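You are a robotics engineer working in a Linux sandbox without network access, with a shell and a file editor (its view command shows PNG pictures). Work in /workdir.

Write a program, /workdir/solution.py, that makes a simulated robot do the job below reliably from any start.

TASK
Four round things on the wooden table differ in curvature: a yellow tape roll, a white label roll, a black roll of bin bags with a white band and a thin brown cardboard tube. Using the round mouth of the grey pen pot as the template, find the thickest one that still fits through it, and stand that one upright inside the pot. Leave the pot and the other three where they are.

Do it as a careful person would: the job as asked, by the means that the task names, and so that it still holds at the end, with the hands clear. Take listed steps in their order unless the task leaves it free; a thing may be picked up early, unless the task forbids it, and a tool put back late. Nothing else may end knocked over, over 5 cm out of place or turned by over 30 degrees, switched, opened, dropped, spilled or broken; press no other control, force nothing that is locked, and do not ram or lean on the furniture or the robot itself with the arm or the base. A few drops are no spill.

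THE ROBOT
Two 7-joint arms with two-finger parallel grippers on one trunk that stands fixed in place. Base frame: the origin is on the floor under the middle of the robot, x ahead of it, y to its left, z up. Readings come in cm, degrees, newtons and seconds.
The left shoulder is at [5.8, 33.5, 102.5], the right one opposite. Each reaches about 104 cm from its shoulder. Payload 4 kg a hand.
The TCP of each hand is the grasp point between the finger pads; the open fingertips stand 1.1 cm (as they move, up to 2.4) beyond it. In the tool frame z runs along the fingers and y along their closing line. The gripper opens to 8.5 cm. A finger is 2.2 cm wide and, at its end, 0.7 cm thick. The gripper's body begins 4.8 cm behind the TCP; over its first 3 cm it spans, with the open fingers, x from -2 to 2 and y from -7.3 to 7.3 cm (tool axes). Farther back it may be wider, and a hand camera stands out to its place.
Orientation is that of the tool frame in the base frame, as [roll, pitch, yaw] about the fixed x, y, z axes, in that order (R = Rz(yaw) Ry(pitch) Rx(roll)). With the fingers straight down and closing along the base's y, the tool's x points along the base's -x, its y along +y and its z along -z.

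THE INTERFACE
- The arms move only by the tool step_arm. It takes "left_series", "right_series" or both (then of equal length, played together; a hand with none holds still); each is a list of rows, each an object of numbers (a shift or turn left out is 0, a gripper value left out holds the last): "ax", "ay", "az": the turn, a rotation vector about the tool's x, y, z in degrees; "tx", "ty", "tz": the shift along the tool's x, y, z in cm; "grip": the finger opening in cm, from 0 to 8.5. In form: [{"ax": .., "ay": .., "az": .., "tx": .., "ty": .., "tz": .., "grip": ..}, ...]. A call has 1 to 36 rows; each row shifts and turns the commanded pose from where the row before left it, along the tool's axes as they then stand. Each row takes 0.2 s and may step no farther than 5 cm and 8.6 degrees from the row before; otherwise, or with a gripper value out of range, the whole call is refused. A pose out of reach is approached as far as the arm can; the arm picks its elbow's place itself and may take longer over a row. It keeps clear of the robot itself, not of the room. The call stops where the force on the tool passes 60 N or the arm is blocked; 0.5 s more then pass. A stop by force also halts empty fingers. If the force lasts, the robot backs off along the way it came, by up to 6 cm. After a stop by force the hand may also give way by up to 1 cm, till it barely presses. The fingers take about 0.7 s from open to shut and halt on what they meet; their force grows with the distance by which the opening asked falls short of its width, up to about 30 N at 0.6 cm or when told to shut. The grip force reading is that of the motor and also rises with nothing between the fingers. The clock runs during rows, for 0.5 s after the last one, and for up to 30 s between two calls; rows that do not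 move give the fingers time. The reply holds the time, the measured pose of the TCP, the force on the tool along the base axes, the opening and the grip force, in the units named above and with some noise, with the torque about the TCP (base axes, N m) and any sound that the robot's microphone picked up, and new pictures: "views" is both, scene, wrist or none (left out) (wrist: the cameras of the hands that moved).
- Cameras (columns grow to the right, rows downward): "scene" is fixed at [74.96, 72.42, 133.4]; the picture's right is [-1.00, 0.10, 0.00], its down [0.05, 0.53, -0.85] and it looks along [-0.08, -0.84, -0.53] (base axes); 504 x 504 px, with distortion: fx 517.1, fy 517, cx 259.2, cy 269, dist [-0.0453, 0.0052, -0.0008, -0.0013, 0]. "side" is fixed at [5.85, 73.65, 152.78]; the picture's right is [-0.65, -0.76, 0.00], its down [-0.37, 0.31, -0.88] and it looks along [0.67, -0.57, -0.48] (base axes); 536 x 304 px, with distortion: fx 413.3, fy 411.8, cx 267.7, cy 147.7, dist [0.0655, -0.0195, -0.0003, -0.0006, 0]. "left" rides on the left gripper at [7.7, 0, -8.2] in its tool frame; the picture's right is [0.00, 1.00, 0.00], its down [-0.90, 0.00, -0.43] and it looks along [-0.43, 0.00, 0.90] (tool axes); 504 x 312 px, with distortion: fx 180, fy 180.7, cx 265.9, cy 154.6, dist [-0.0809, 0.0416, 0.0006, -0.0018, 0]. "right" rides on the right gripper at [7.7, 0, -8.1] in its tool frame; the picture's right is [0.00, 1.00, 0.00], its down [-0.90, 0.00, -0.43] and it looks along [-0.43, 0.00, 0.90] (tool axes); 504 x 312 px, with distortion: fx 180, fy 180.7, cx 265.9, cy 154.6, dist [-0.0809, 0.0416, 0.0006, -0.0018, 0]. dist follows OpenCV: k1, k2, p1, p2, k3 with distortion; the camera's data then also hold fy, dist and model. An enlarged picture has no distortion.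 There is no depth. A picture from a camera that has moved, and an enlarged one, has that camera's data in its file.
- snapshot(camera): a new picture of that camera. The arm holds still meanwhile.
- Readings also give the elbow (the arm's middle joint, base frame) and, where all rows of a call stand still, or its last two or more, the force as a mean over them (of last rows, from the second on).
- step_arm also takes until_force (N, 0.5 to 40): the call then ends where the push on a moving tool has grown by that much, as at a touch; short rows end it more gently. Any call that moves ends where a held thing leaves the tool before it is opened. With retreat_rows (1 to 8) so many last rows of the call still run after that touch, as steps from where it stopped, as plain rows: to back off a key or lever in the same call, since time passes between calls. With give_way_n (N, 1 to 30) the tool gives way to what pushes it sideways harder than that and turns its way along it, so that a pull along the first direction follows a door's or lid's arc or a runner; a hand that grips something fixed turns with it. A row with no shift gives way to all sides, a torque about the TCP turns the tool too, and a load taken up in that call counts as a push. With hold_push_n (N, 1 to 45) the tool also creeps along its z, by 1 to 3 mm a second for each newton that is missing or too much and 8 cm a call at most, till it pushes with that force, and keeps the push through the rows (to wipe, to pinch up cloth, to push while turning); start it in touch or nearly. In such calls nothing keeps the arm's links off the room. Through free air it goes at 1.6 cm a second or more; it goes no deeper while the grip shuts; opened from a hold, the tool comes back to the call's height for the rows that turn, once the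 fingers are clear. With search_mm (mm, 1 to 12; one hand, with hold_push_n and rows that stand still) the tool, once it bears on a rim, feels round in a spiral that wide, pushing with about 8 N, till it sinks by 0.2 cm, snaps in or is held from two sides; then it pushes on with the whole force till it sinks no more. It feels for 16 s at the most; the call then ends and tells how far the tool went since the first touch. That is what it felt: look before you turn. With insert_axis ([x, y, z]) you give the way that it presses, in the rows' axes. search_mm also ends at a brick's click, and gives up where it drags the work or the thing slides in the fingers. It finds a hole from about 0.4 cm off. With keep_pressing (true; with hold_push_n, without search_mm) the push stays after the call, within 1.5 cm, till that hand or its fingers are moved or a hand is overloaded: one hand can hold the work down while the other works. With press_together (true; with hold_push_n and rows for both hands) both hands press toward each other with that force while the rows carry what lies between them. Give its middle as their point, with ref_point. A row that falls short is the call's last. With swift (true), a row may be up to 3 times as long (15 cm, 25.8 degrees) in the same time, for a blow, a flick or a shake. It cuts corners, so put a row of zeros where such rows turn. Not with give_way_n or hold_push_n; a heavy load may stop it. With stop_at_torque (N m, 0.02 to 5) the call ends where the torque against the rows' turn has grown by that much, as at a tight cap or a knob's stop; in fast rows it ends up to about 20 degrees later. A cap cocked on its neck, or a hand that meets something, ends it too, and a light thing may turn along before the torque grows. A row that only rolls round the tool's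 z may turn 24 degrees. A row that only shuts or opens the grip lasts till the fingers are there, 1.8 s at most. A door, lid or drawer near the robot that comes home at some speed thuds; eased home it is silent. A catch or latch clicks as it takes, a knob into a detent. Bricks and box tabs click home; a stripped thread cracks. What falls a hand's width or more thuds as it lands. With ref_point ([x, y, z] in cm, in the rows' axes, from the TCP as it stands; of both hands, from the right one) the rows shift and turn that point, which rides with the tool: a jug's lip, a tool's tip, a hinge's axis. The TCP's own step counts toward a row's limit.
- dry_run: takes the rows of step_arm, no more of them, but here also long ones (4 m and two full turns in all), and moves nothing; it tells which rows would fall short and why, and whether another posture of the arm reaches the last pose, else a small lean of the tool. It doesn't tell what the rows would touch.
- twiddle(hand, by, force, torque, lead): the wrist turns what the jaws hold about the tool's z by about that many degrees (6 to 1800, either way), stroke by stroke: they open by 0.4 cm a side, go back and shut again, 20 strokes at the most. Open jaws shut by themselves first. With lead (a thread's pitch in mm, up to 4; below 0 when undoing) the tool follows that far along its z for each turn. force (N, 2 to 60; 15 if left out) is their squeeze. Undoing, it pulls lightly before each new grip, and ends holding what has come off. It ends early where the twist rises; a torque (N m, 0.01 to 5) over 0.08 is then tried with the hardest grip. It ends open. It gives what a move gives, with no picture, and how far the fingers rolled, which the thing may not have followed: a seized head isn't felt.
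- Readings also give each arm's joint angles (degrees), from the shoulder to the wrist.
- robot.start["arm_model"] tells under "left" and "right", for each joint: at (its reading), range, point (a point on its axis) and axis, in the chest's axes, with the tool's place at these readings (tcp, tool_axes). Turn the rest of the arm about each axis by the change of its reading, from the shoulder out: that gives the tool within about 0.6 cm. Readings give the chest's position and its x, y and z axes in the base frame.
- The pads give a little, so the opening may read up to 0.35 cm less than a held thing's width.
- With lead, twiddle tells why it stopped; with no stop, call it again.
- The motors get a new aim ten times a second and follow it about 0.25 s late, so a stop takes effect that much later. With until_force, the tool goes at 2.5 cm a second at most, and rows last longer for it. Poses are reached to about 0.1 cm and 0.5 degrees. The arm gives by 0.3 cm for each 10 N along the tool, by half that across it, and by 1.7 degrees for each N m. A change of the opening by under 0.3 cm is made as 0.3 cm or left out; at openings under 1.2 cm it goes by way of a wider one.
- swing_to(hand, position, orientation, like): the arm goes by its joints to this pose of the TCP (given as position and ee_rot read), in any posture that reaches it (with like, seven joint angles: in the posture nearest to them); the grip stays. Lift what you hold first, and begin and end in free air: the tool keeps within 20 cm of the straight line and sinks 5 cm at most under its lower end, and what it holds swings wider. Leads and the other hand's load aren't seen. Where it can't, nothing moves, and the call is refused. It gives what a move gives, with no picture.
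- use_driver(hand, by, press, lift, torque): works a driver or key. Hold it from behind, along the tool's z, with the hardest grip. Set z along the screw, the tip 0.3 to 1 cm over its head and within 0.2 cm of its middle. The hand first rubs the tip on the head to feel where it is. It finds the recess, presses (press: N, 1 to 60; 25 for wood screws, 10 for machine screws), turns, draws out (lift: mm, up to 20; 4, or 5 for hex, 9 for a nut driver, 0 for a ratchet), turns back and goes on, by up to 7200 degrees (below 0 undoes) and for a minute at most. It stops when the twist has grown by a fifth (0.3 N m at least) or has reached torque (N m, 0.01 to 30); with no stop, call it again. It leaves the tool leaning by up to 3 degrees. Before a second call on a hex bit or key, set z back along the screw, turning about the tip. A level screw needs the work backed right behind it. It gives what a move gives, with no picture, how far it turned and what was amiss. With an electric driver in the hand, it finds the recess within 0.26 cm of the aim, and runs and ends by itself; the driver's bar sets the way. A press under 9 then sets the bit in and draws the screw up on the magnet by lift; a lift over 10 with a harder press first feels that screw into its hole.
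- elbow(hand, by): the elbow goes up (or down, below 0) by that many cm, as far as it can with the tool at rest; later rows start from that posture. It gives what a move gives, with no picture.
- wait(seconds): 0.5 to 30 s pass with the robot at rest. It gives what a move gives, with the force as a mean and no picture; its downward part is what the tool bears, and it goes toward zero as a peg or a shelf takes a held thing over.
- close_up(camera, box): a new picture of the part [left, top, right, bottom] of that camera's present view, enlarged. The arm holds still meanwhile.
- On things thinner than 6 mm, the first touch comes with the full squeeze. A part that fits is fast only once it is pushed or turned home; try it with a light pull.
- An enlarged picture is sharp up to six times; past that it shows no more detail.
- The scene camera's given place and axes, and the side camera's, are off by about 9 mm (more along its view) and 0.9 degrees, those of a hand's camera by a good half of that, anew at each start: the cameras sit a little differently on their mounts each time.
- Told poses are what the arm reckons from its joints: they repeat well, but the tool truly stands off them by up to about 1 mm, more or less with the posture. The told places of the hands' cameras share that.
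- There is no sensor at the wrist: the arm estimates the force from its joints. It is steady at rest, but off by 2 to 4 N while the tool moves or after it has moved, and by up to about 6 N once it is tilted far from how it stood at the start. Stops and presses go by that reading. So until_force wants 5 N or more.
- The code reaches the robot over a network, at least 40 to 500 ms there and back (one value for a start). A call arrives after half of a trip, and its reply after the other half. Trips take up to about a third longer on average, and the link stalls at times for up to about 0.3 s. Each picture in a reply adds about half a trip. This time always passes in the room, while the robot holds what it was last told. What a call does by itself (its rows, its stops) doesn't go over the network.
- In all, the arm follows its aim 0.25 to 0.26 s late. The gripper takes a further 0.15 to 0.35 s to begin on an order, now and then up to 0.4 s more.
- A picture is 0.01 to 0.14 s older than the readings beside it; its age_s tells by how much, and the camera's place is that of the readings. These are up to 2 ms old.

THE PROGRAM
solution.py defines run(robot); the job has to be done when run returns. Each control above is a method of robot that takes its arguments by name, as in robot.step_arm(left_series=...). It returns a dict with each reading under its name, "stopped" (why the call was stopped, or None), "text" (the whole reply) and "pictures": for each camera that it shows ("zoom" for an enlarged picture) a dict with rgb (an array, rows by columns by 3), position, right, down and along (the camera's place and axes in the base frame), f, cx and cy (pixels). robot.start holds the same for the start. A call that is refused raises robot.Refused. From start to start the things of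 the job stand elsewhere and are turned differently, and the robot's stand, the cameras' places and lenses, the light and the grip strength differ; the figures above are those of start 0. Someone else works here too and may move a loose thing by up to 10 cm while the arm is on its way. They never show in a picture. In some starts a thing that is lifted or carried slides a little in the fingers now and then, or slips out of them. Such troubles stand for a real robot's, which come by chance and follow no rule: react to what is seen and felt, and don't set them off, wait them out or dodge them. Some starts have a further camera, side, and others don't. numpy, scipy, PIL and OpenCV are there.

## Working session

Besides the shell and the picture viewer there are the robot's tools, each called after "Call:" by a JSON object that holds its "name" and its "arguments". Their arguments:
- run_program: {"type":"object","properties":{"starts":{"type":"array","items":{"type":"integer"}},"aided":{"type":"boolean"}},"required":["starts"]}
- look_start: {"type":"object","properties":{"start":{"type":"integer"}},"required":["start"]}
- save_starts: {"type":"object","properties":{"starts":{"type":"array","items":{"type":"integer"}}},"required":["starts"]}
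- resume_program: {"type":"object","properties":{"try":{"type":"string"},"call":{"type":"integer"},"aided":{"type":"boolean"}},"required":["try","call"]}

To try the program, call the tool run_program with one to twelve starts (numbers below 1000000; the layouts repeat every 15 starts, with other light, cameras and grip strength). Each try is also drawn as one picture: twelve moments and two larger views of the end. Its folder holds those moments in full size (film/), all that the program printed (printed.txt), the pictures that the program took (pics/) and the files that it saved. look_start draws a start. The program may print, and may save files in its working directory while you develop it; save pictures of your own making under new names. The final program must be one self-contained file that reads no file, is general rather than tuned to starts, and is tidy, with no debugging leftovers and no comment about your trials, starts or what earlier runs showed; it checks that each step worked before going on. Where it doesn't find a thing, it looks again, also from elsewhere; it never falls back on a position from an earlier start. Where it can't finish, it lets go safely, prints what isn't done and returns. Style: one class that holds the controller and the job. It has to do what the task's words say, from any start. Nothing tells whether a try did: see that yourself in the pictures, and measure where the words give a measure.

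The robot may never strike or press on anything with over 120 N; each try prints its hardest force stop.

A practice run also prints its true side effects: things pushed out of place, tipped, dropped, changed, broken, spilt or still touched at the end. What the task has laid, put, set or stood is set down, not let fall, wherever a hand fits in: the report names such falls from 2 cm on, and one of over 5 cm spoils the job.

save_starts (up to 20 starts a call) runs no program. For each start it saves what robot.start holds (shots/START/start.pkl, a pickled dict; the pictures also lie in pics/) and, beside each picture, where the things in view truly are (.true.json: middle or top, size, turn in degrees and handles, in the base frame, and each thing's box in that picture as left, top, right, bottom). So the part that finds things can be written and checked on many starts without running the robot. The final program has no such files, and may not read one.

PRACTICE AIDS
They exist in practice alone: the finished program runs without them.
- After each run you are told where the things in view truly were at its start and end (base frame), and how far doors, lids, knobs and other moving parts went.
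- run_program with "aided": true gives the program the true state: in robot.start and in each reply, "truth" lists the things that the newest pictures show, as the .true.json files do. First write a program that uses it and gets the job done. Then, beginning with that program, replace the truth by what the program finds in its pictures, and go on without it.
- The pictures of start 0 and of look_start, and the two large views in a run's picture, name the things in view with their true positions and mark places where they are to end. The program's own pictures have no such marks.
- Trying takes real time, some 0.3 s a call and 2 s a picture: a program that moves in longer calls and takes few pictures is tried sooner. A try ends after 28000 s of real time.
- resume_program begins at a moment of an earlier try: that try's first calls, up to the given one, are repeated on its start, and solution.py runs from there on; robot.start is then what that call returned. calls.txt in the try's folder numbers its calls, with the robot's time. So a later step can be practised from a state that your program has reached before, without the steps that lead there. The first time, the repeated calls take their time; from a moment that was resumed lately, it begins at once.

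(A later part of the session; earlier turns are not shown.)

View /workdir/dev/t.png

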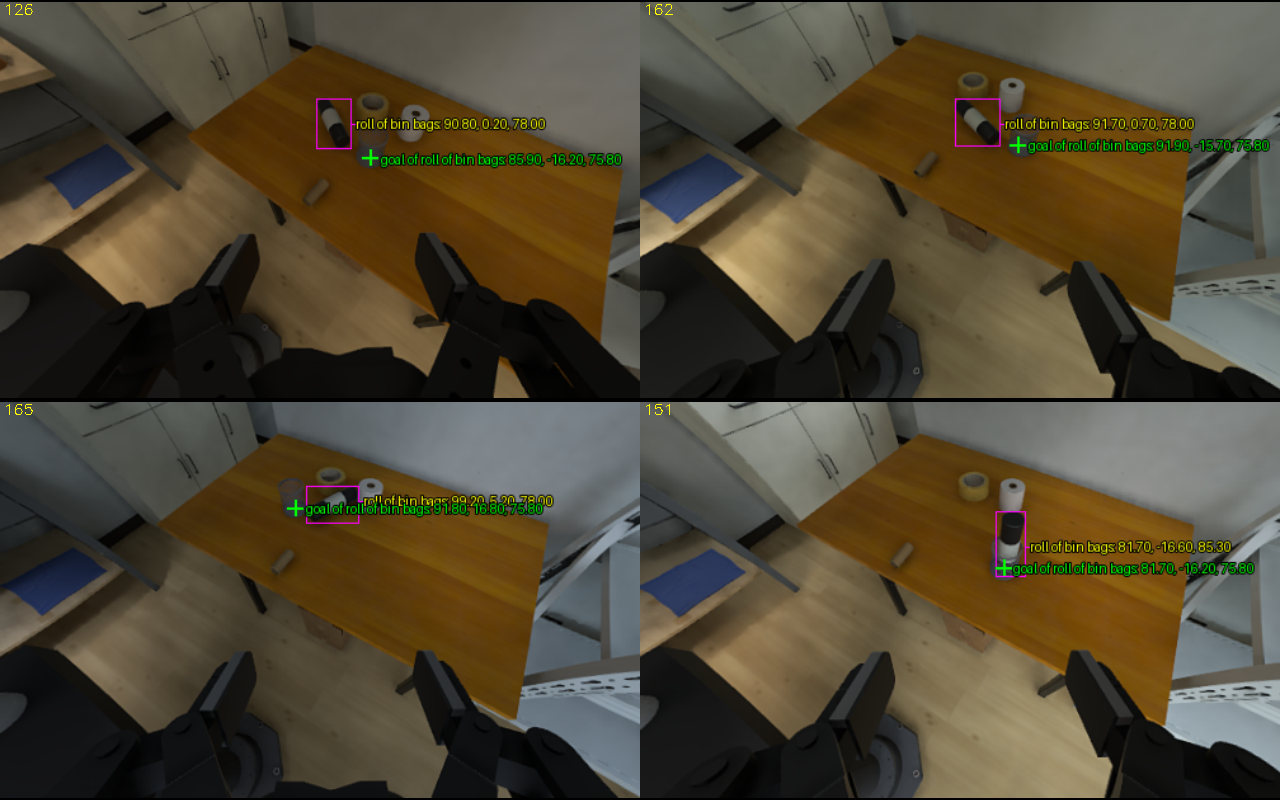

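```bash
cd /workdir && cat dev/build.sh && cat src/a_head.py src/b_vision.py
```

```text
#!/bin/sh
# usage: build.sh [final | extra files...]
cd /workdir; cat src/[a-z]_*.py > dev/sol.py
if [ "$1" = final ]; then cp dev/sol.py solution.py; else cat dev/sol.py dev/debug_tail.py "$@" > solution.py; fi
python3 -c "import sys; sys.dont_write_bytecode=True; sys.path.insert(0,'/workdir'); import solution"
"""Stand the thickest round thing that fits through the pen pot's mouth upright in the pot.

Both hand cameras measure the mouth and the four things by fitting cylinders to their outlines.
One hand then takes the chosen thing near its upper end while the other hand's camera watches
it, so that a slide in the fingers is corrected and a dropped thing is found and taken again.
Lengths are in cm, angles in degrees, places in the base frame.
"""
import itertools
from types import SimpleNamespace as Record

import cv2
import numpy as np
from scipy import ndimage
from scipy.spatial.transform import Rotation

UP = np.array([0.0, 0.0, 1.0])
SIDE = {"left": 1, "right": -1}
OTHER = {"left": "right", "right": "left"}

# How the things look. The rough radius and length only shape the search; both are measured.
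# "tint" is how far a thing's colour stands off the wood's.
KINDS = {
    "bags": Record(name="roll of bin bags", radius=2.5, length=19.0, tint=0.8, bevel=0.25),
    "labels": Record(name="label roll", radius=4.0, length=8.0, tint=0.9, bevel=0.0),
    "pot": Record(name="pen pot", radius=4.0, length=10.0, tint=0.6, bevel=0.0),
    "tape": Record(name="tape roll", radius=5.5, length=5.0, tint=0.2, bevel=0.0),
    "tube": Record(name="cardboard tube", radius=1.5, length=8.0, tint=0.35, bevel=0.0),
}
BAND = (-0.186, 0.186)      # the white band's edges, in lengths from the middle of the bag roll
USUAL_TABLE_HEIGHT = 75.0   # where the search for the table top begins

OPEN = 8.5
GRIP_DEPTH = 5.0            # from the roll's upper end down to the finger pads
STAND_OFF = 10.0            # from the grasp back to the last look
HOVER_HEIGHT = 33.0         # over the table, where the arm may swing freely
CARRY_HEIGHT = 4.5          # of the carried roll's foot over the table
RIM_CLEARANCE = 4.0         # of its foot over the pot's rim
BESIDE_POT = 4.0            # gap to the pot while the roll is raised
EASY_REACH = 70.0           # from a shoulder, where a hand can come from any side
MOST_HANDLINGS = 25


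# ---------------------------------------------------------------------------- geometry

def unit(vector):
    return vector / np.maximum(np.linalg.norm(vector, axis=-1, keepdims=True), 1e-9)


def ramp(values, zero, one):
    return np.clip((values - zero) / (one - zero), 0.0, 1.0)


def wrap(degrees):
    return (degrees + 180.0) % 360.0 - 180.0


def turn(axis, degrees):
    return Rotation.from_rotvec(np.radians(degrees) * unit(np.asarray(axis, float))).as_matrix()


def direction(heading, rise=0.0):
    heading, rise = np.broadcast_arrays(np.radians(heading), np.radians(rise))
    return np.stack([np.cos(heading) * np.cos(rise), np.sin(heading) * np.cos(rise), np.sin(rise)], axis=-1)


def bearing(vector):
    return np.degrees(np.arctan2(vector[..., 1], vector[..., 0]))


def level_distance(first, second):
    return np.linalg.norm(first[..., :2] - second[..., :2], axis=-1)


def at_height(spot, height):
    return np.array([spot[0], spot[1], height])


def tool_axes(heading, pitch, camera_on_top=True):
    """Tool axes with the fingers `pitch` below the horizon and a level closing line."""
    z = direction(heading, -pitch)
    x = direction(heading, 90.0 - pitch) * (1 if camera_on_top else -1)
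    return np.stack([x, np.cross(z, x), z], axis=-1)


def across(axis):
    """Two unit vectors square to an axis and to each other."""
    first = unit(np.cross(axis, UP if abs(axis[2]) < 0.9 else [1.0, 0.0, 0.0]))
    return first, np.cross(axis, first)


def changed(record, **fields):
    return Record(**{**vars(record), **fields})


def tilt(body):
    return np.degrees(np.arccos(min(1.0, abs(body.axis[2]))))


def foot(body):
    return body.centre - body.axis * body.length / 2


def half_height(body):
    return abs(body.axis[2]) * body.length / 2 + np.hypot(*body.axis[:2]) * body.radius


def head_first(body, before):
    """The body with its axis from foot to head; one that has toppled has fallen away from its foot."""
    if tilt(body) < 70:
        headward = UP
    else:
        headward = before.axis if tilt(before) > 45 else (body.centre - foot(before)) * [1, 1, 0]
    return changed(body, axis=body.axis if body.axis @ headward >= 0 else -body.axis)


def gap_to(body, points):
    """Distance of points from a solid cylinder."""
    offsets = points - body.centre
    along = offsets @ body.axis
    radial = np.linalg.norm(offsets - along[..., None] * body.axis, axis=-1)
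    return np.hypot(np.maximum(np.abs(along) - body.length / 2, 0), np.maximum(radial - body.radius, 0))


def hand_boxes(opening):
    """The hand as boxes (low corner, high corner) in the tool frame; the camera comes last."""
    half = opening / 2
    tip = 1.1 + np.interp(opening, [0.0, 5.0, 7.0, 8.5], [1.3, 1.0, 0.55, 0.0])
    boxes = []
    for sign in (1, -1):
        for x, y, z in ((1.1, (half, half + 0.8), (tip - 3.8, tip)),
                        (2.0, (half - 0.5, half + 3.1), (-9.0, tip - 3.8))):
            low, high = sorted(sign * np.array(y))
            boxes.append([[-x, low, z[0]], [x, high, z[1]]])
    boxes += [[[-2.0, -4.3, -9.5], [2.0, 4.3, -4.8]],
              [[-3.9, -4.0, -34.0], [3.9, 4.0, -9.5]],
              [[-5.8, -2.0, -12.0], [-2.0, 2.0, -8.0]],
              [[3.8, -4.7, -17.5], [8.6, 4.7, -13.8]],
              [[4.0, -1.8, -13.0], [10.0, 1.8, -7.8]]]
    return np.array(boxes)


# ---------------------------------------------------------------------------- pictures

def make_view(picture, hand, screens):
    """A picture with its camera and its colours relative to the wood; None if it shows no wood.

    `screens` are the robot's parts that may block the view, each as origin, axes and boxes.
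    """
    rgb = cv2.GaussianBlur(picture["rgb"].astype(np.float32), (0, 0), 0.8)
    red, green, blue = np.moveaxis(rgb, -1, 0)
    pale = 2 * blue / (red + green + 1)
    wood = (pale < 0.3) & (red > 30) & (green < 0.85 * red)
    if wood.sum() < 400:
        return None
    tone = np.median(rgb[wood], axis=0)
    tint = (blue - red * tone[2] / tone[0] + 0.5 * (green - red * tone[1] / tone[0])) / tone[0]
    return Record(
        hand=hand, screens=screens, position=np.array(picture["position"], float),
        axes=unit(np.array([picture["right"], picture["down"], picture["along"]], float)),
        focal=np.array([picture["f"], picture.get("fy", picture["f"])]),
        middle=np.array([picture["cx"], picture["cy"]]),
        dist=np.array(picture.get("dist", np.zeros(5)), float), size=np.array(red.shape[::-1]),
        pale=pale - np.median(pale[wood]), light=red / tone[0], tint=tint)


def remounted(view, fix):
    """The view with its camera shifted (cm) and turned (degrees) along its own axes."""
    axes = Rotation.from_rotvec(np.radians(fix[3:])).as_matrix().T @ view.axes
    return changed(view, position=view.position + fix[:3] @ view.axes, axes=axes)


def project(view, points):
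    local = (points - view.position) @ view.axes.T
    depth = np.maximum(local[..., 2], 0.5)
    x, y = local[..., 0] / depth, local[..., 1] / depth
    k1, k2, p1, p2, k3 = view.dist
    r2 = np.minimum(x * x + y * y, 4.0)
    gain = 1 + r2 * (k1 + r2 * (k2 + r2 * k3))
    bent = [x * gain + 2 * p1 * x * y + p2 * (r2 + 2 * x * x),
            y * gain + 2 * p2 * x * y + p1 * (r2 + 2 * y * y)]
    return np.stack(bent, axis=-1) * view.focal + view.middle


def sample(image, pixels):
    return ndimage.map_coordinates(image, [pixels[..., 1], pixels[..., 0]], order=1, mode="nearest")


def in_picture(view, pixels):
    return np.all((pixels > 2) & (pixels < view.size - 3), axis=-1)


def in_sight(view, points):
    """Which points lie in the picture with no part of the robot in front of them."""
    seen = in_picture(view, project(view, points))
    for origin, axes, boxes in view.screens:
        eye = (view.position - origin) @ axes
        rays = (points - view.position) @ axes + 1e-9
        reach = (boxes + [[-0.3], [0.3]] - eye)[None] / rays[:, None, None]
        enter, leave = reach.min(axis=2).max(axis=-1), reach.max(axis=2).min(axis=-1)
        seen &= ~np.any((enter < leave) & (leave > 0) & (enter < 1), axis=1)
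    return seen


def surface_points(body, eye, angles, heights, radii):
    """Points on a cylinder, with angles (radians) counted from the side that faces the eye."""
    toward = eye - body.centre
    front = unit(toward - (toward @ body.axis)[..., None] * body.axis)[..., None, :]
    ring = np.cos(angles)[:, None] * front + np.sin(angles)[:, None] * np.cross(body.axis, front)
    return body.centre[..., None, :] + np.outer(heights * body.length, body.axis) + radii[:, None] * ring


def skin(body, rings=2):
    """Points all round a cylinder."""
    angles, heights = np.meshgrid(np.arange(16) * np.pi / 8, np.linspace(-0.5, 0.5, rings))
    return surface_points(body, body.centre + across(body.axis)[0], angles.ravel(), heights.ravel(),
                          np.full(angles.size, body.radius))


# ---------------------------------------------------------------------------- coarse search

def colour_classes(view):
    """How well each pixel suits each material, from 0 to 1."""
    lit = ramp(view.light, 0.33, 0.5)
    wood = ramp(view.pale, 0.16, 0.08) * ramp(view.light, 0.25, 0.4)
    solid = cv2.morphologyEx((wood > 0.5).astype(np.uint8), cv2.MORPH_OPEN, np.ones((5, 5)))
    parts, count = ndimage.label(solid)
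    table = np.zeros(wood.shape, np.float32)
    if count:
        rows, columns = np.nonzero(parts == 1 + np.argmax(np.bincount(parts.ravel())[1:]))
        cv2.fillConvexPoly(table, cv2.convexHull(np.column_stack([columns, rows])), 1.0)
    return {
        "table": table,
        "near a thing": ndimage.maximum_filter(ramp(view.tint, 0.15, 0.35), 11),
        "wood": wood,
        "black": ramp(view.light, 0.5, 0.3),
        "white": ramp(view.pale, 0.35, 0.6) * ramp(view.tint, 0.25, 0.7),
        "hole": ramp(view.tint, 1.0, 0.5),
        "bright": ramp(view.pale, 0.4, 0.6) * ramp(view.tint, 0.2, 1.4),
        "grey": ramp(view.pale, 0.5, 0.75) * lit,
        "mesh": ramp(view.pale, 0.05, 0.25) * lit,
        "yellow": ramp(view.tint, 0.05, 0.15) * ramp(view.pale, 0.5, 0.35) * lit,
        "card": ramp(view.pale, 0.15, 0.35) * ramp(view.pale, 0.85, 0.65) * ramp(view.light, 0.25, 0.45),
    }


def pattern(kind):
    """Patches that show a kind: (material, angles, heights in lengths, distance in radii)."""
    front, wide, ring = (-30, 0, 30), (-50, -25, 0, 25, 50), range(0, 360, 45)
    ground = [("wood", (-90, -45, 0, 45, 90), (-0.5,), 1.4), ("table", (-90, -135), (-0.3, 0), 1),
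              ("table", (90, 135), (-0.3, 0), 1), ("table", (180,), (-0.3, 0), 1)]
    return {
        "bags": [("black", front, (-0.42, -0.3), 1), ("white", front, (-0.1, 0, 0.1), 1),
                 ("black", front, (0.3, 0.42), 1), ("wood", (-90, 90), (-0.35, 0, 0.35), 1.6)],
        "labels": [("bright", wide, (-0.3, 0, 0.3), 1), ("bright", ring, (0.5,), 0.65),
                   ("hole", (0,), (0.5,), 0), *ground],
        "pot": [("grey", ring, (-0.46,), 0.6), ("mesh", ring, (0.5,), 0.85), *ground],
        "tape": [("yellow", wide, (-0.2, 0.2), 1), ("yellow", ring, (0.5,), 0.87),
                 ("card", (150, 180, 210), (0.2,), 0.7), *ground],
        "tube": [("card", (0,), (-0.35, -0.15, 0, 0.15, 0.35), 1), ("wood", (-90,), (-0.3, 0, 0.3), 2),
                 ("wood", (90,), (-0.3, 0, 0.3), 2), ("wood", (0,), (-0.8, 0.8), 0)],
    }[kind]


def likeness(body, view, classes):
    """How much the view looks like the body, for each of its centres."""
    scores = []
    for material, angles, heights, distance in pattern(body.kind):
        angles, heights = (grid.ravel() for grid in np.meshgrid(np.radians(angles), heights))
        radii = np.full(len(angles), distance * body.radius)
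        pixels = project(view, surface_points(body, view.position, angles, heights, radii))
        scores.append(np.mean(sample(classes[material], pixels) * in_picture(view, pixels), axis=-1))
    return np.prod(np.array(scores) + 0.01, axis=0) ** (1 / min(len(scores), 4))


def table_grid(table):
    x, y = np.meshgrid(np.arange(35.0, 130.0), np.arange(-80.0, 80.0), indexing="ij")
    return np.stack([x, y, np.full_like(x, table)], axis=-1)


def on_table(spots, views, classes):
    pixels = [project(view, spots) for view in views]
    return np.any([(sample(colours["table"], at) > 0.5) & in_picture(view, at)
                   for view, colours, at in zip(views, classes, pixels)], axis=0)


def search(shape, axes, views, classes, table):
    """The place on the table and the axis at which the views look most like the shape."""
    spots = table_grid(table)
    allowed = on_table(spots, views, classes)
    best, best_score = None, 0.0
    for axis in axes:
        body = changed(shape, axis=axis)
        centres = spots + UP * half_height(body)
        total = np.zeros(allowed.shape)
        for view, colours in zip(views, classes):
            chosen = allowed & (sample(colours["near a thing"], project(view, centres)) > 0.5)
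            score = np.zeros(allowed.shape)
            score[chosen] = likeness(changed(body, centre=centres[chosen]), view, colours)
            total += (0.3 * score + 0.7 * ndimage.maximum_filter(score, 3)) / len(views)
        index = np.unravel_index(np.argmax(total), total.shape)
        if total[index] > best_score:
            best, best_score = changed(body, centre=centres[index]), total[index]
    return best, best_score


def spot_things(views, shapes, table, placed=()):
    """Rough poses of the things that the wide views show, apart from those already placed."""
    classes = [colour_classes(view) for view in views]

    def blank(thing):
        for view, colours in zip(views, classes):
            hull = cv2.convexHull(project(view, skin(thing)).round().astype(np.int32))
            for material in ("bright", "grey", "mesh", "yellow", "card"):
                cv2.fillConvexPoly(colours[material], hull, 0.2)
            cv2.fillConvexPoly(colours["wood"], hull, 0.7)

    for body in placed:
        blank(body)
    lying = [direction(heading) for heading in range(0, 180, 10)]
    leaning = [direction(heading, rise) for heading in range(0, 360, 15) for rise in (20, 40, 60, 78)]
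    found = {}
    for kind, shape in shapes.items():
        body, score = search(shape, lying if kind == "tube" else [UP], views, classes, table)
        if kind == "bags" and score < 0.8:
            fallen, fallen_score = search(shape, lying + leaning, views, classes, table)
            if fallen_score > score + 0.08:
                body, score = fallen, fallen_score
        if score > 0.3:
            found[kind] = changed(body, score=score)
            blank(body)
    return found


def table_outline(views, table):
    """The corners of the part of the table top that the views show."""
    spots = table_grid(table).reshape(-1, 3)
    seen = on_table(spots, views, [colour_classes(view) for view in views])
    return cv2.convexHull(spots[seen, :2].astype(np.float32))[:, 0].astype(float)


# ---------------------------------------------------------------------------- outline fit

def outline(body, eye):
    """Where a cylinder's edges show from the eye: angles, heights, radial insets and edge types."""
    toward = eye - body.centre
    along = toward @ body.axis
    half = np.arccos(min(0.99, body.radius / np.linalg.norm(toward - along * body.axis)))
    banded = body.kind == "bags"
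    rows = []
    for sign in (1, -1):
        for height in np.linspace(-0.46, 0.46, int(body.length * 1.3)):
            rows.append((sign * half, height, 0.0, False, banded and not BAND[0] < height < BAND[1]))
        face_shows = sign * along > body.length / 2
        start, stop = (half, 2 * np.pi - half) if face_shows else (-half, half)
        for angle in np.linspace(start, stop, int(body.radius * 5) + 4)[1:-1]:
            rows.append((angle, sign * 0.5, KINDS[body.kind].bevel, True, banded))
    if banded:
        rows += [(angle, height, 0.0, True, False)
                 for height in BAND for angle in np.linspace(-0.7 * half, 0.7 * half, 8)]
    angles, heights, insets, on_arc, black = (np.array(column) for column in zip(*rows))
    return Record(angles=angles, heights=heights, insets=insets, on_arc=on_arc, black=black)


def edge_points(body, eye, edges):
    return surface_points(body, eye, edges.angles, edges.heights, body.radius - edges.insets)


def trace(body, view, slack, play):
    """Find the body's outline in a view, shifted by up to `slack` and each point by `play` more."""
    edges = outline(body, view.position)
    points = edge_points(body, view.position, edges)
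    seen = in_sight(view, points)
    pixels = project(view, points)
    ahead = changed(edges, angles=edges.angles + 0.01 * edges.on_arc,
                    heights=edges.heights + 0.01 * ~edges.on_arc)
    tangents = unit(project(view, edge_points(body, view.position, ahead)) - pixels)
    outward = np.where(edges.on_arc[:, None], np.outer(edges.heights, body.axis) * 0.1,
                       0.1 * (points - body.centre - np.outer(edges.heights * body.length, body.axis)))
    normals = tangents[:, ::-1] * [1, -1]
    normals *= np.sign(np.sum(normals * (project(view, points + outward) - pixels), axis=1))[:, None]
    scale = view.focal[0] / np.maximum((points - view.position) @ view.axes[2], 3.0)
    images = ramp(view.tint, 0.03, KINDS[body.kind].tint), ramp(view.light, 0.7, 0.25)

    def step(spots):
        """How clearly the body ends at spots [point, candidate, pixel]."""
        total = 0.0
        for out, weight in ((-2.5, 0.5), (-1, 0.5), (1, -0.45), (2.5, -0.35), (5, -0.2)):
            for aside in (-2, 2):
                at = spots + (out * normals + aside * tangents)[:, None]
                value = np.empty(at.shape[:2])
                for image, chosen in zip(images, (~edges.black, edges.black)):
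                    value[chosen] = sample(image, at[chosen])
                total = total + weight / 2 * value
        return total * in_picture(view, spots)

    if slack and seen.sum() >= 12:
        span = slack * np.median(scale[seen])
        line = np.linspace(-span, span, 2 * int(min(span / 2, 14)) + 3)
        shifts = np.array(list(itertools.product(line, line)))
        shifts = shifts * (scale / np.median(scale[seen]))[:, None, None]
        pixels = pixels + shifts[:, np.argmax(np.maximum(step(pixels[:, None] + shifts), 0)[seen].sum(axis=0))]
    offsets = np.outer(np.maximum(play * scale, 2.5), np.linspace(-1, 1, 41))
    response = step(pixels[:, None] + offsets[..., None] * normals[:, None])
    peak = np.argmax(response * (1 - 0.2 * np.linspace(-1, 1, 41) ** 2), axis=1)
    rows = np.arange(len(peak))
    good = seen & (response[rows, peak] > 0.3) & (peak > 0) & (peak < 40)
    good &= good.sum() >= 6
    found = pixels + offsets[rows, peak][:, None] * normals
    noise = np.hypot(0.8, 0.05 * scale) * np.where((body.kind == "pot") & ~edges.on_arc, 4.0, 1.0)
    return Record(edges=Record(**{key: value[good] for key, value in vars(edges).items()}),
                  pixels=found[good], normals=normals[good], noise=noise[good], expected=seen.sum())


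def misfit(body, view, traced):
    """Distances between the body's outline and the traced one, in units of their noise."""
    pixels = project(view, edge_points(body, view.position, traced.edges))
    return np.sum((pixels - traced.pixels) * traced.normals, axis=1) / traced.noise


def nudged(body, step):
    """The body after a step: three shifts, two tilts, radius and length."""
    first, second = across(body.axis)
    return changed(body, centre=body.centre + step[:3], radius=body.radius + step[5],
                   axis=unit(body.axis + step[3] * first + step[4] * second), length=body.length + step[6])


def solve(terms, size):
    """Gauss-Newton on terms (indices of the unknowns, residual function, whether it has outliers)."""
    unknowns = np.zeros(size)
    for _ in range(6):
        normal, gradient = 1e-6 * np.eye(size), np.zeros(size)
        for indices, residual, robust in terms:
            values = residual(unknowns[indices])
            slopes = np.array([residual(unknowns[indices] + 1e-4 * row) - values
                               for row in np.eye(len(indices))]) / 1e-4
            weights = 0.3 / (1 + (values / 1.5) ** 2) if robust else np.ones(len(values))
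            normal[np.ix_(indices, indices)] += (slopes * weights) @ slopes.T
            gradient[indices] += (slopes * weights) @ values
        unknowns -= np.linalg.solve(normal, gradient)
    return unknowns


def resting(body, level, upright):
    """Residuals that keep a body standing or lying flat on a level."""
    lean = body.axis[:2] if upright else body.axis[2:]
    return np.r_[lean / 0.002, (body.centre[2] - level - (body.length / 2 if upright else body.radius)) / 0.03]


def agreement(body, *views):
    """The share of the body's visible outline that the views confirm; a mere scrap counts for less."""
    traces = [trace(body, view, 0, 0.3) for view in views]
    confirmed = sum(np.sum(np.abs(misfit(body, view, traced)) < 2.5) for view, traced in zip(views, traces))
    return confirmed / max(sum(traced.expected for traced in traces), 1.6 * body.length + 6 * body.radius)


def fit_pose(guess, views, slack, level=None, lean=0.3):
    """Fit a measured body to views; it rests on `level`, or else may tilt by about `lean` radians."""
    body, upright = guess, tilt(guess) < 45
    for shift, play in ((slack, 0.9), (0.5, 0.6), (0, 0.4), (0, 0.25)):
        def moved(step, start=body):
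            return nudged(start, np.r_[step, 0, 0])

        def prior(step):
            near = np.r_[(moved(step).centre - guess.centre) / 3.0, (moved(step).axis - guess.axis) / lean]
            return near if level is None else np.r_[near, resting(moved(step), level, upright)]

        terms = [(np.arange(5), prior, False)]
        for view in views:
            traced = trace(body, view, shift, play)
            terms.append((np.arange(5), lambda step, v=view, t=traced: misfit(moved(step), v, t), True))
        body = moved(solve(terms, 5))
    return body


def fit_scene(bodies, sightings, table):
    """Fit the resting bodies' poses and sizes, the table's height and both camera mounts together.

    `sightings` are pairs of a key of `bodies` and a view as its camera told it.
    """
    bodies, fixes = dict(bodies), {hand: np.zeros(6) for hand in SIDE}
    mount = {hand: 1 + 6 * number + np.arange(6) for number, hand in enumerate(SIDE)}
    place = {key: 13 + 7 * number + np.arange(7) for number, key in enumerate(bodies)}
    for shift, play in ((2.5, 0.9), (1.0, 0.6), (0, 0.4), (0, 0.25)):
        terms = [(np.array([0]), lambda step: step / 5.0, False)]
        for hand in SIDE:
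            terms.append((mount[hand], lambda step, h=hand: (fixes[h] + step) / 0.3, False))
        for key, body in bodies.items():
            terms.append((place[key], lambda step: step / [3, 3, 3, 0.3, 0.3, 0.5, 1], False))
            terms.append((np.r_[place[key], 0], lambda step, b=body:
                          resting(nudged(b, step), table + step[7], tilt(b) < 45), False))
        for key, view in sightings:
            traced = trace(bodies[key], remounted(view, fixes[view.hand]), shift, play)
            terms.append((np.r_[place[key], mount[view.hand]], lambda step, b=bodies[key], v=view, t=traced:
                          misfit(nudged(b, step), remounted(v, fixes[v.hand] + step[7:]), t), True))
        step = solve(terms, 13 + 7 * len(bodies))
        bodies = {key: nudged(body, step[place[key]]) for key, body in bodies.items()}
        fixes = {hand: fixes[hand] + step[mount[hand]] for hand in SIDE}
        table += step[0]
    return bodies, fixes, table


def mouth_diameter(pot, views):
    """The clear width of the pot's mouth: where the solid rim gives way to the mesh behind it."""
    insets = np.arange(-0.1, 1.0, 0.05)
    angles = np.radians(np.r_[50:100:2, -98:-48:2])
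    profile = np.zeros(len(insets))
    for view in views:
        for index, inset in enumerate(insets):
            ring = surface_points(pot, view.position, angles, np.full(len(angles), 0.49),
                                  np.full(len(angles), pot.radius - inset))
            profile[index] += np.mean(np.minimum(sample(view.tint, project(view, ring)), 0.8))
    fall = np.where(insets > 0.1, -np.gradient(profile), 0)
    return 2 * (pot.radius - insets[np.argmax(fall)])
```

```bash
cd /workdir && cat src/c_plan.py && cat dev/debug_tail.py dev/x_drop.py
```

```text
# ---------------------------------------------------------------------------- arm and way

def arm_geometry(start, hand):
    model = start["arm_model"][hand]
    shoulder, elbow, wrist, tcp = np.array(model["point"][1::2] + [model["tcp"]])
    return Record(side=SIDE[hand], shoulder=shoulder + start["chest position"], limits=np.array(model["range"]),
                  upper=np.linalg.norm(elbow - shoulder), fore=np.linalg.norm(wrist - elbow),
                  hand=np.linalg.norm(tcp - wrist))


def zyz_angles(matrices):
    return np.degrees([np.arctan2(matrices[..., 1, 2], matrices[..., 0, 2]),
                       np.arccos(np.clip(matrices[..., 2, 2], -1, 1)),
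                       np.arctan2(matrices[..., 2, 1], -matrices[..., 2, 0])])


def joint_angles(arm, positions, axes, swivel, flip):
    """Joint angles for tool poses, with the elbow `swivel` outward of upright and either wrist bend."""
    to_wrist = positions - arm.hand * axes[..., 2] - arm.shoulder
    line = unit(to_wrist)
    span = np.clip(np.linalg.norm(to_wrist, axis=-1, keepdims=True), 12.0, arm.upper + arm.fore - 0.01)
    outward = unit(np.cross(UP, line))
    bulge = (np.cos(np.radians(swivel)) * np.cross(line, outward)
             + np.sin(np.radians(swivel)) * arm.side * outward)
    cosine = (arm.upper ** 2 + span ** 2 - arm.fore ** 2) / (2 * arm.upper * span)
    upper = cosine * line + np.sqrt(1 - cosine ** 2) * bulge
    fore = unit(span * line - arm.upper * upper)
    hinge = np.cross(bulge, line)
    a, b, c = zyz_angles(np.stack([np.cross(hinge, upper), hinge, upper], axis=-1))
    back = np.abs(c) > 90
    forearm = np.stack([np.cross(hinge, fore), hinge, fore], axis=-2)
    d, e, f = zyz_angles(forearm @ axes * [-1, -1, 1])
    bend = np.degrees(np.arccos(np.clip(np.sum(upper * fore, axis=-1), -1, 1)))
    return wrap(np.stack([-arm.side * (a + 180 * back), np.where(back, -b, b), arm.side * (c + 180 * back), bend,
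                          arm.side * (d + 180 * flip), -e if flip else e, arm.side * (f + 180 * flip)], axis=-1))


def ease(arm, joints):
    """By how many degrees ways [..., pose, joint] keep off the joints' ends and the singular postures."""
    joints = np.unwrap(joints, period=360, axis=-2)
    room = np.minimum(joints - arm.limits[:, 0], arm.limits[:, 1] - joints).min(axis=-1) - 4
    bent = np.minimum.reduce([np.abs(joints[..., 1]) - 3, joints[..., 3] - 18, np.abs(joints[..., 5]) - 12])
    return np.minimum(room, bent).min(axis=-1)


def hand_clearance(positions, axes, opening, things):
    """The least gap between the hand at these poses and the things."""
    boxes = hand_boxes(opening)
    points = np.concatenate([skin(thing, 4) for thing in things])
    local = ((points - positions[:, None]) @ axes)[:, :, None]
    return np.linalg.norm(np.maximum(np.maximum(boxes[:, 0] - local, local - boxes[:, 1]), 0), axis=-1).min()


def hand_depth(axes, opening):
    """How far the hand reaches below its TCP."""
    return -(hand_boxes(opening) * axes[2]).min(axis=1).sum(axis=1).min()


def room_round(spots, things, table_corners):
    """Level distances of spots from the nearest thing and from the table's edge."""
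    gaps = [gap_to(thing, np.concatenate([spots, np.full_like(spots[..., :1], thing.centre[2])], axis=-1))
            for thing in things]
    inward = unit(np.roll(table_corners, -1, axis=0) - table_corners)[:, ::-1] * [-1, 1]
    return np.min(gaps, axis=0, initial=np.inf), (spots @ inward.T - np.sum(table_corners * inward, axis=1)).min(axis=-1)


def find_route(start, goals, drawbacks, radius, things, table_corners, shoulder):
    """Spots along a short, gently bent way to one of the goals, wide of the things and the edge.

    A goal's drawback counts like so many cm of way.
    """
    share = np.linspace(0, 1, 25)[:, None]
    routes = []
    for goal, middle, aside in itertools.product(goals, (0.2, 0.5, 0.8), range(-36, 37, 4)):
        via = start + middle * (goal - start) + aside * unit(goal - start)[::-1] * [-1, 1]
        routes.append((1 - share) ** 2 * start + 2 * share * (1 - share) * via + share ** 2 * goal)
    routes = np.array(routes)
    gap, edge = room_round(routes, things, table_corners)
    reach = level_distance(routes, shoulder)
    risk = (100 * ramp(gap - radius, 2, 0) + 3 * ramp(gap - radius, 12, 0) ** 2 + 3 * ramp(edge, 18, 0) ** 2
            + 100 * ramp(edge, 4, 0) + 20 * ramp(reach, 93, 103) + 10 * ramp(reach, 60, 50))
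    steps = np.linalg.norm(np.diff(routes, axis=1), axis=-1)
    best = np.argmin(np.sum(steps * (1 + risk[:, 1:]), axis=1) + 5 * risk[:, -1]
                     + np.repeat(drawbacks, len(routes) // len(goals)))
    return Record(spots=routes[best], covered=np.r_[0, np.cumsum(steps[best])],
                  open=gap[best].min() > min(radius + 1.0, gap[best, 0] - 0.1))


def grip_depth(roll, pitch):
    """How far below its upper end the roll can be held without that end meeting the palm."""
    pitch = np.radians(pitch)
    return min(GRIP_DEPTH, (4.3 - roll.radius * np.cos(pitch)) / max(np.sin(pitch), 0.01))


def way_rows(poses, speed):
    """step_arm rows through poses at up to `speed` cm a second, starting and ending softly."""
    positions = np.array([pose[0] for pose in poses])
    turns = Rotation.from_matrix([pose[1] for pose in poses])
    twists = (turns[:-1].inv() * turns[1:]).as_rotvec()
    spans = np.maximum(np.linalg.norm(np.diff(positions, axis=0), axis=1),
                       0.6 * np.degrees(np.linalg.norm(twists, axis=1))) + 1e-6
    share = np.linspace(0, 1, int(1.3 * spans.sum() / (0.2 * speed)) + 3)
    share = 0.4 * share + 0.6 * share ** 2 * (3 - 2 * share)
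    marks = np.interp(share * spans.sum(), np.r_[0, np.cumsum(spans)], np.arange(len(poses)))
    legs = np.minimum(marks.astype(int), len(spans) - 1)
    part = (marks - legs)[:, None]
    places = positions[legs] + part * (positions[legs + 1] - positions[legs])
    frames = turns[legs] * Rotation.from_rotvec(part * twists[legs])
    steps = np.hstack([frames[:-1].inv().apply(np.diff(places, axis=0)),
                       (frames[:-1].inv() * frames[1:]).as_rotvec(degrees=True)])
    return [dict(zip(("tx", "ty", "tz", "ax", "ay", "az"), step)) for step in steps.tolist()]




# ---- development instrumentation
import pickle as _pk, traceback as _tb, time as _tm
_LOG=[]; _DBG=[]; _TRUTH={}
def _fmt(x):
    if isinstance(x,Record) and hasattr(x,'centre'): return f"<{x.kind} {x.centre.round(2)} tilt {tilt(x):.1f} head {bearing(x.axis):.0f}>"
    if isinstance(x,Record) and hasattr(x,'worth'): return f"<plan {x.hand} worth {x.worth:.1f} grasp {x.positions[2].round(1)} z {x.axes[2][:,2].round(2)} end z {x.axes[-1][:,2].round(2)} swivel {x.swivel} flip {x.flip} spot {x.spot} skew {getattr(x,'skew',None)}>"
    if isinstance(x,(bool,np.bool_,str,float,int)) or x is None: return str(x)
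    if isinstance(x,np.ndarray) and x.size<4: return str(x.round(2))
    return '.'
def _wrap(name):
    f=getattr(PotFitter,name)
    def g(self,*a,**k):
        _DBG.append(f"> {name} {' '.join(_fmt(x) for x in a)}")
        try: r=f(self,*a,**k)
        except Exception as e:
            _DBG.append(f"! {name} {e!r}"); raise
        extra=''
        if name=='confirm': extra=f"agree {np.round(_AG[-4:],2)} TRUE {_TRUTH.get({'bags':'roll of bin bags','pot':'pen pot'}.get(a[0].kind))}"; _AG.clear()
        if name=='watch_held': extra=_fmt(self.roll)+f" in tool {self.held.centre.round(2)} agree {_AG[-1]:.2f} TRUE {_TRUTH.get('roll of bin bags')}"
        if name=='survey':
            extra=f"table {self.table:.2f} "+' '.join(_fmt(b)+f" {2*b.radius:.2f}x{b.length:.2f}" for b in self.things.values())+str({h:v.round(2) for h,v in self.fixes.items()})+f" TRUE {_TRUTH}"
            _pk.dump({k:v for k,v in vars(self).items() if k not in('robot','wide','readings')},open('state.pkl','wb'))
        _AG.clear()
        if r is not None or extra or name=='confirm': _DBG.append(f"< {name} {_fmt(r)} {extra}")
        return r
    setattr(PotFitter,name,g)
for _n in 'survey confirm watch_held find_roll plan_carry plan_righting grasp carry bring_over_pot lower set_on_table turn_roll put_down withdraw lift'.split():
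    if hasattr(PotFitter,_n): _wrap(_n)
_AG=[]; _agree=agreement
def agreement(*a):
    _AG.append(_agree(*a)); return _AG[-1]
_call=PotFitter.call
def _c(self,control,**a):
    try: r=_call(self,control,**a)
    except Exception as e:
        _DBG.append(f"! {control} {e!r}"); raise
    rr=dict(r); rr['pictures']={c:{**p,'rgb':cv2.imencode('.jpg',p['rgb'],[cv2.IMWRITE_JPEG_QUALITY,97,cv2.IMWRITE_JPEG_SAMPLING_FACTOR,0x111111])[1]} for c,p in r.get('pictures',{}).items()}
    _LOG.append((control,rr))
    for t in r.get('truth') or []:
        if 'centre' in t and t['name'] in ('roll of bin bags','pen pot','empty roll core','packing tape roll','label roll'): _TRUTH[t['name']]=(t['centre'],t['tilt'])
    if control not in('snapshot','close_up','dry_run'):
        h=a.get('hand') or ('left' if 'left_series' in a else 'right' if 'right_series' in a else self.worker or 'left')
        _DBG.append(f"  #{len(_LOG)-1} {control} {h} t={r['t']} {r[h+'_position']} q={np.round(r[h+'_joint angles']).astype(int).tolist()} F={r[h+'_contact_force']} w={r[h+'_width']} {(r['stopped'] or '')[:75]} {[l for l in r['text'].splitlines() if 'sound' in l or 'thud' in l or 'heard' in l] or ''}")
    return r
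PotFitter.call=_c
_run=run
def run(robot):
    _LOG.append(('start',{k:v for k,v in robot.start.items() if k!='pictures'}))
    try: (globals().get('_custom') or _run)(robot)
    except Exception:
        _DBG.append(_tb.format_exc()); print(_tb.format_exc()[-600:])
    finally:
        _pk.dump(_LOG,open('log.pkl','wb')); open('dbg.txt','w').write('\n'.join(_DBG)+'\n')

# practice only: let go of the roll once while it is high
_bop=PotFitter.bring_over_pot; _done=[]
def _bop2(self):
    if not _done:
        _done.append(1)
        rng=np.random.default_rng(int(self.robot.start['pictures']['left']['rgb'].sum()))
        pot=self.things['pot']; rim=pot.centre[2]+pot.length/2
        self.lift(rim+RIM_CLEARANCE-foot(self.roll)[2])
        f=rng.uniform(0.0,1.0)
        rows=way_rows([self.pose(self.worker),self.holding_pose(pot.centre,foot(self.roll)[2])],10.0)+[{'tx':0.0} for _ in range(6)]
        k=int(f*(len(rows)-9)); rows[k]['grip']=5.8; rows[k+4]['grip']=0.0
        print('drop at',k,len(rows)-6)
        stop=self.call('step_arm',**{f'{self.worker}_series':rows})['stopped']
        self.check_hold(stop)
    return _bop(self)
PotFitter.bring_over_pot=_bop2
```

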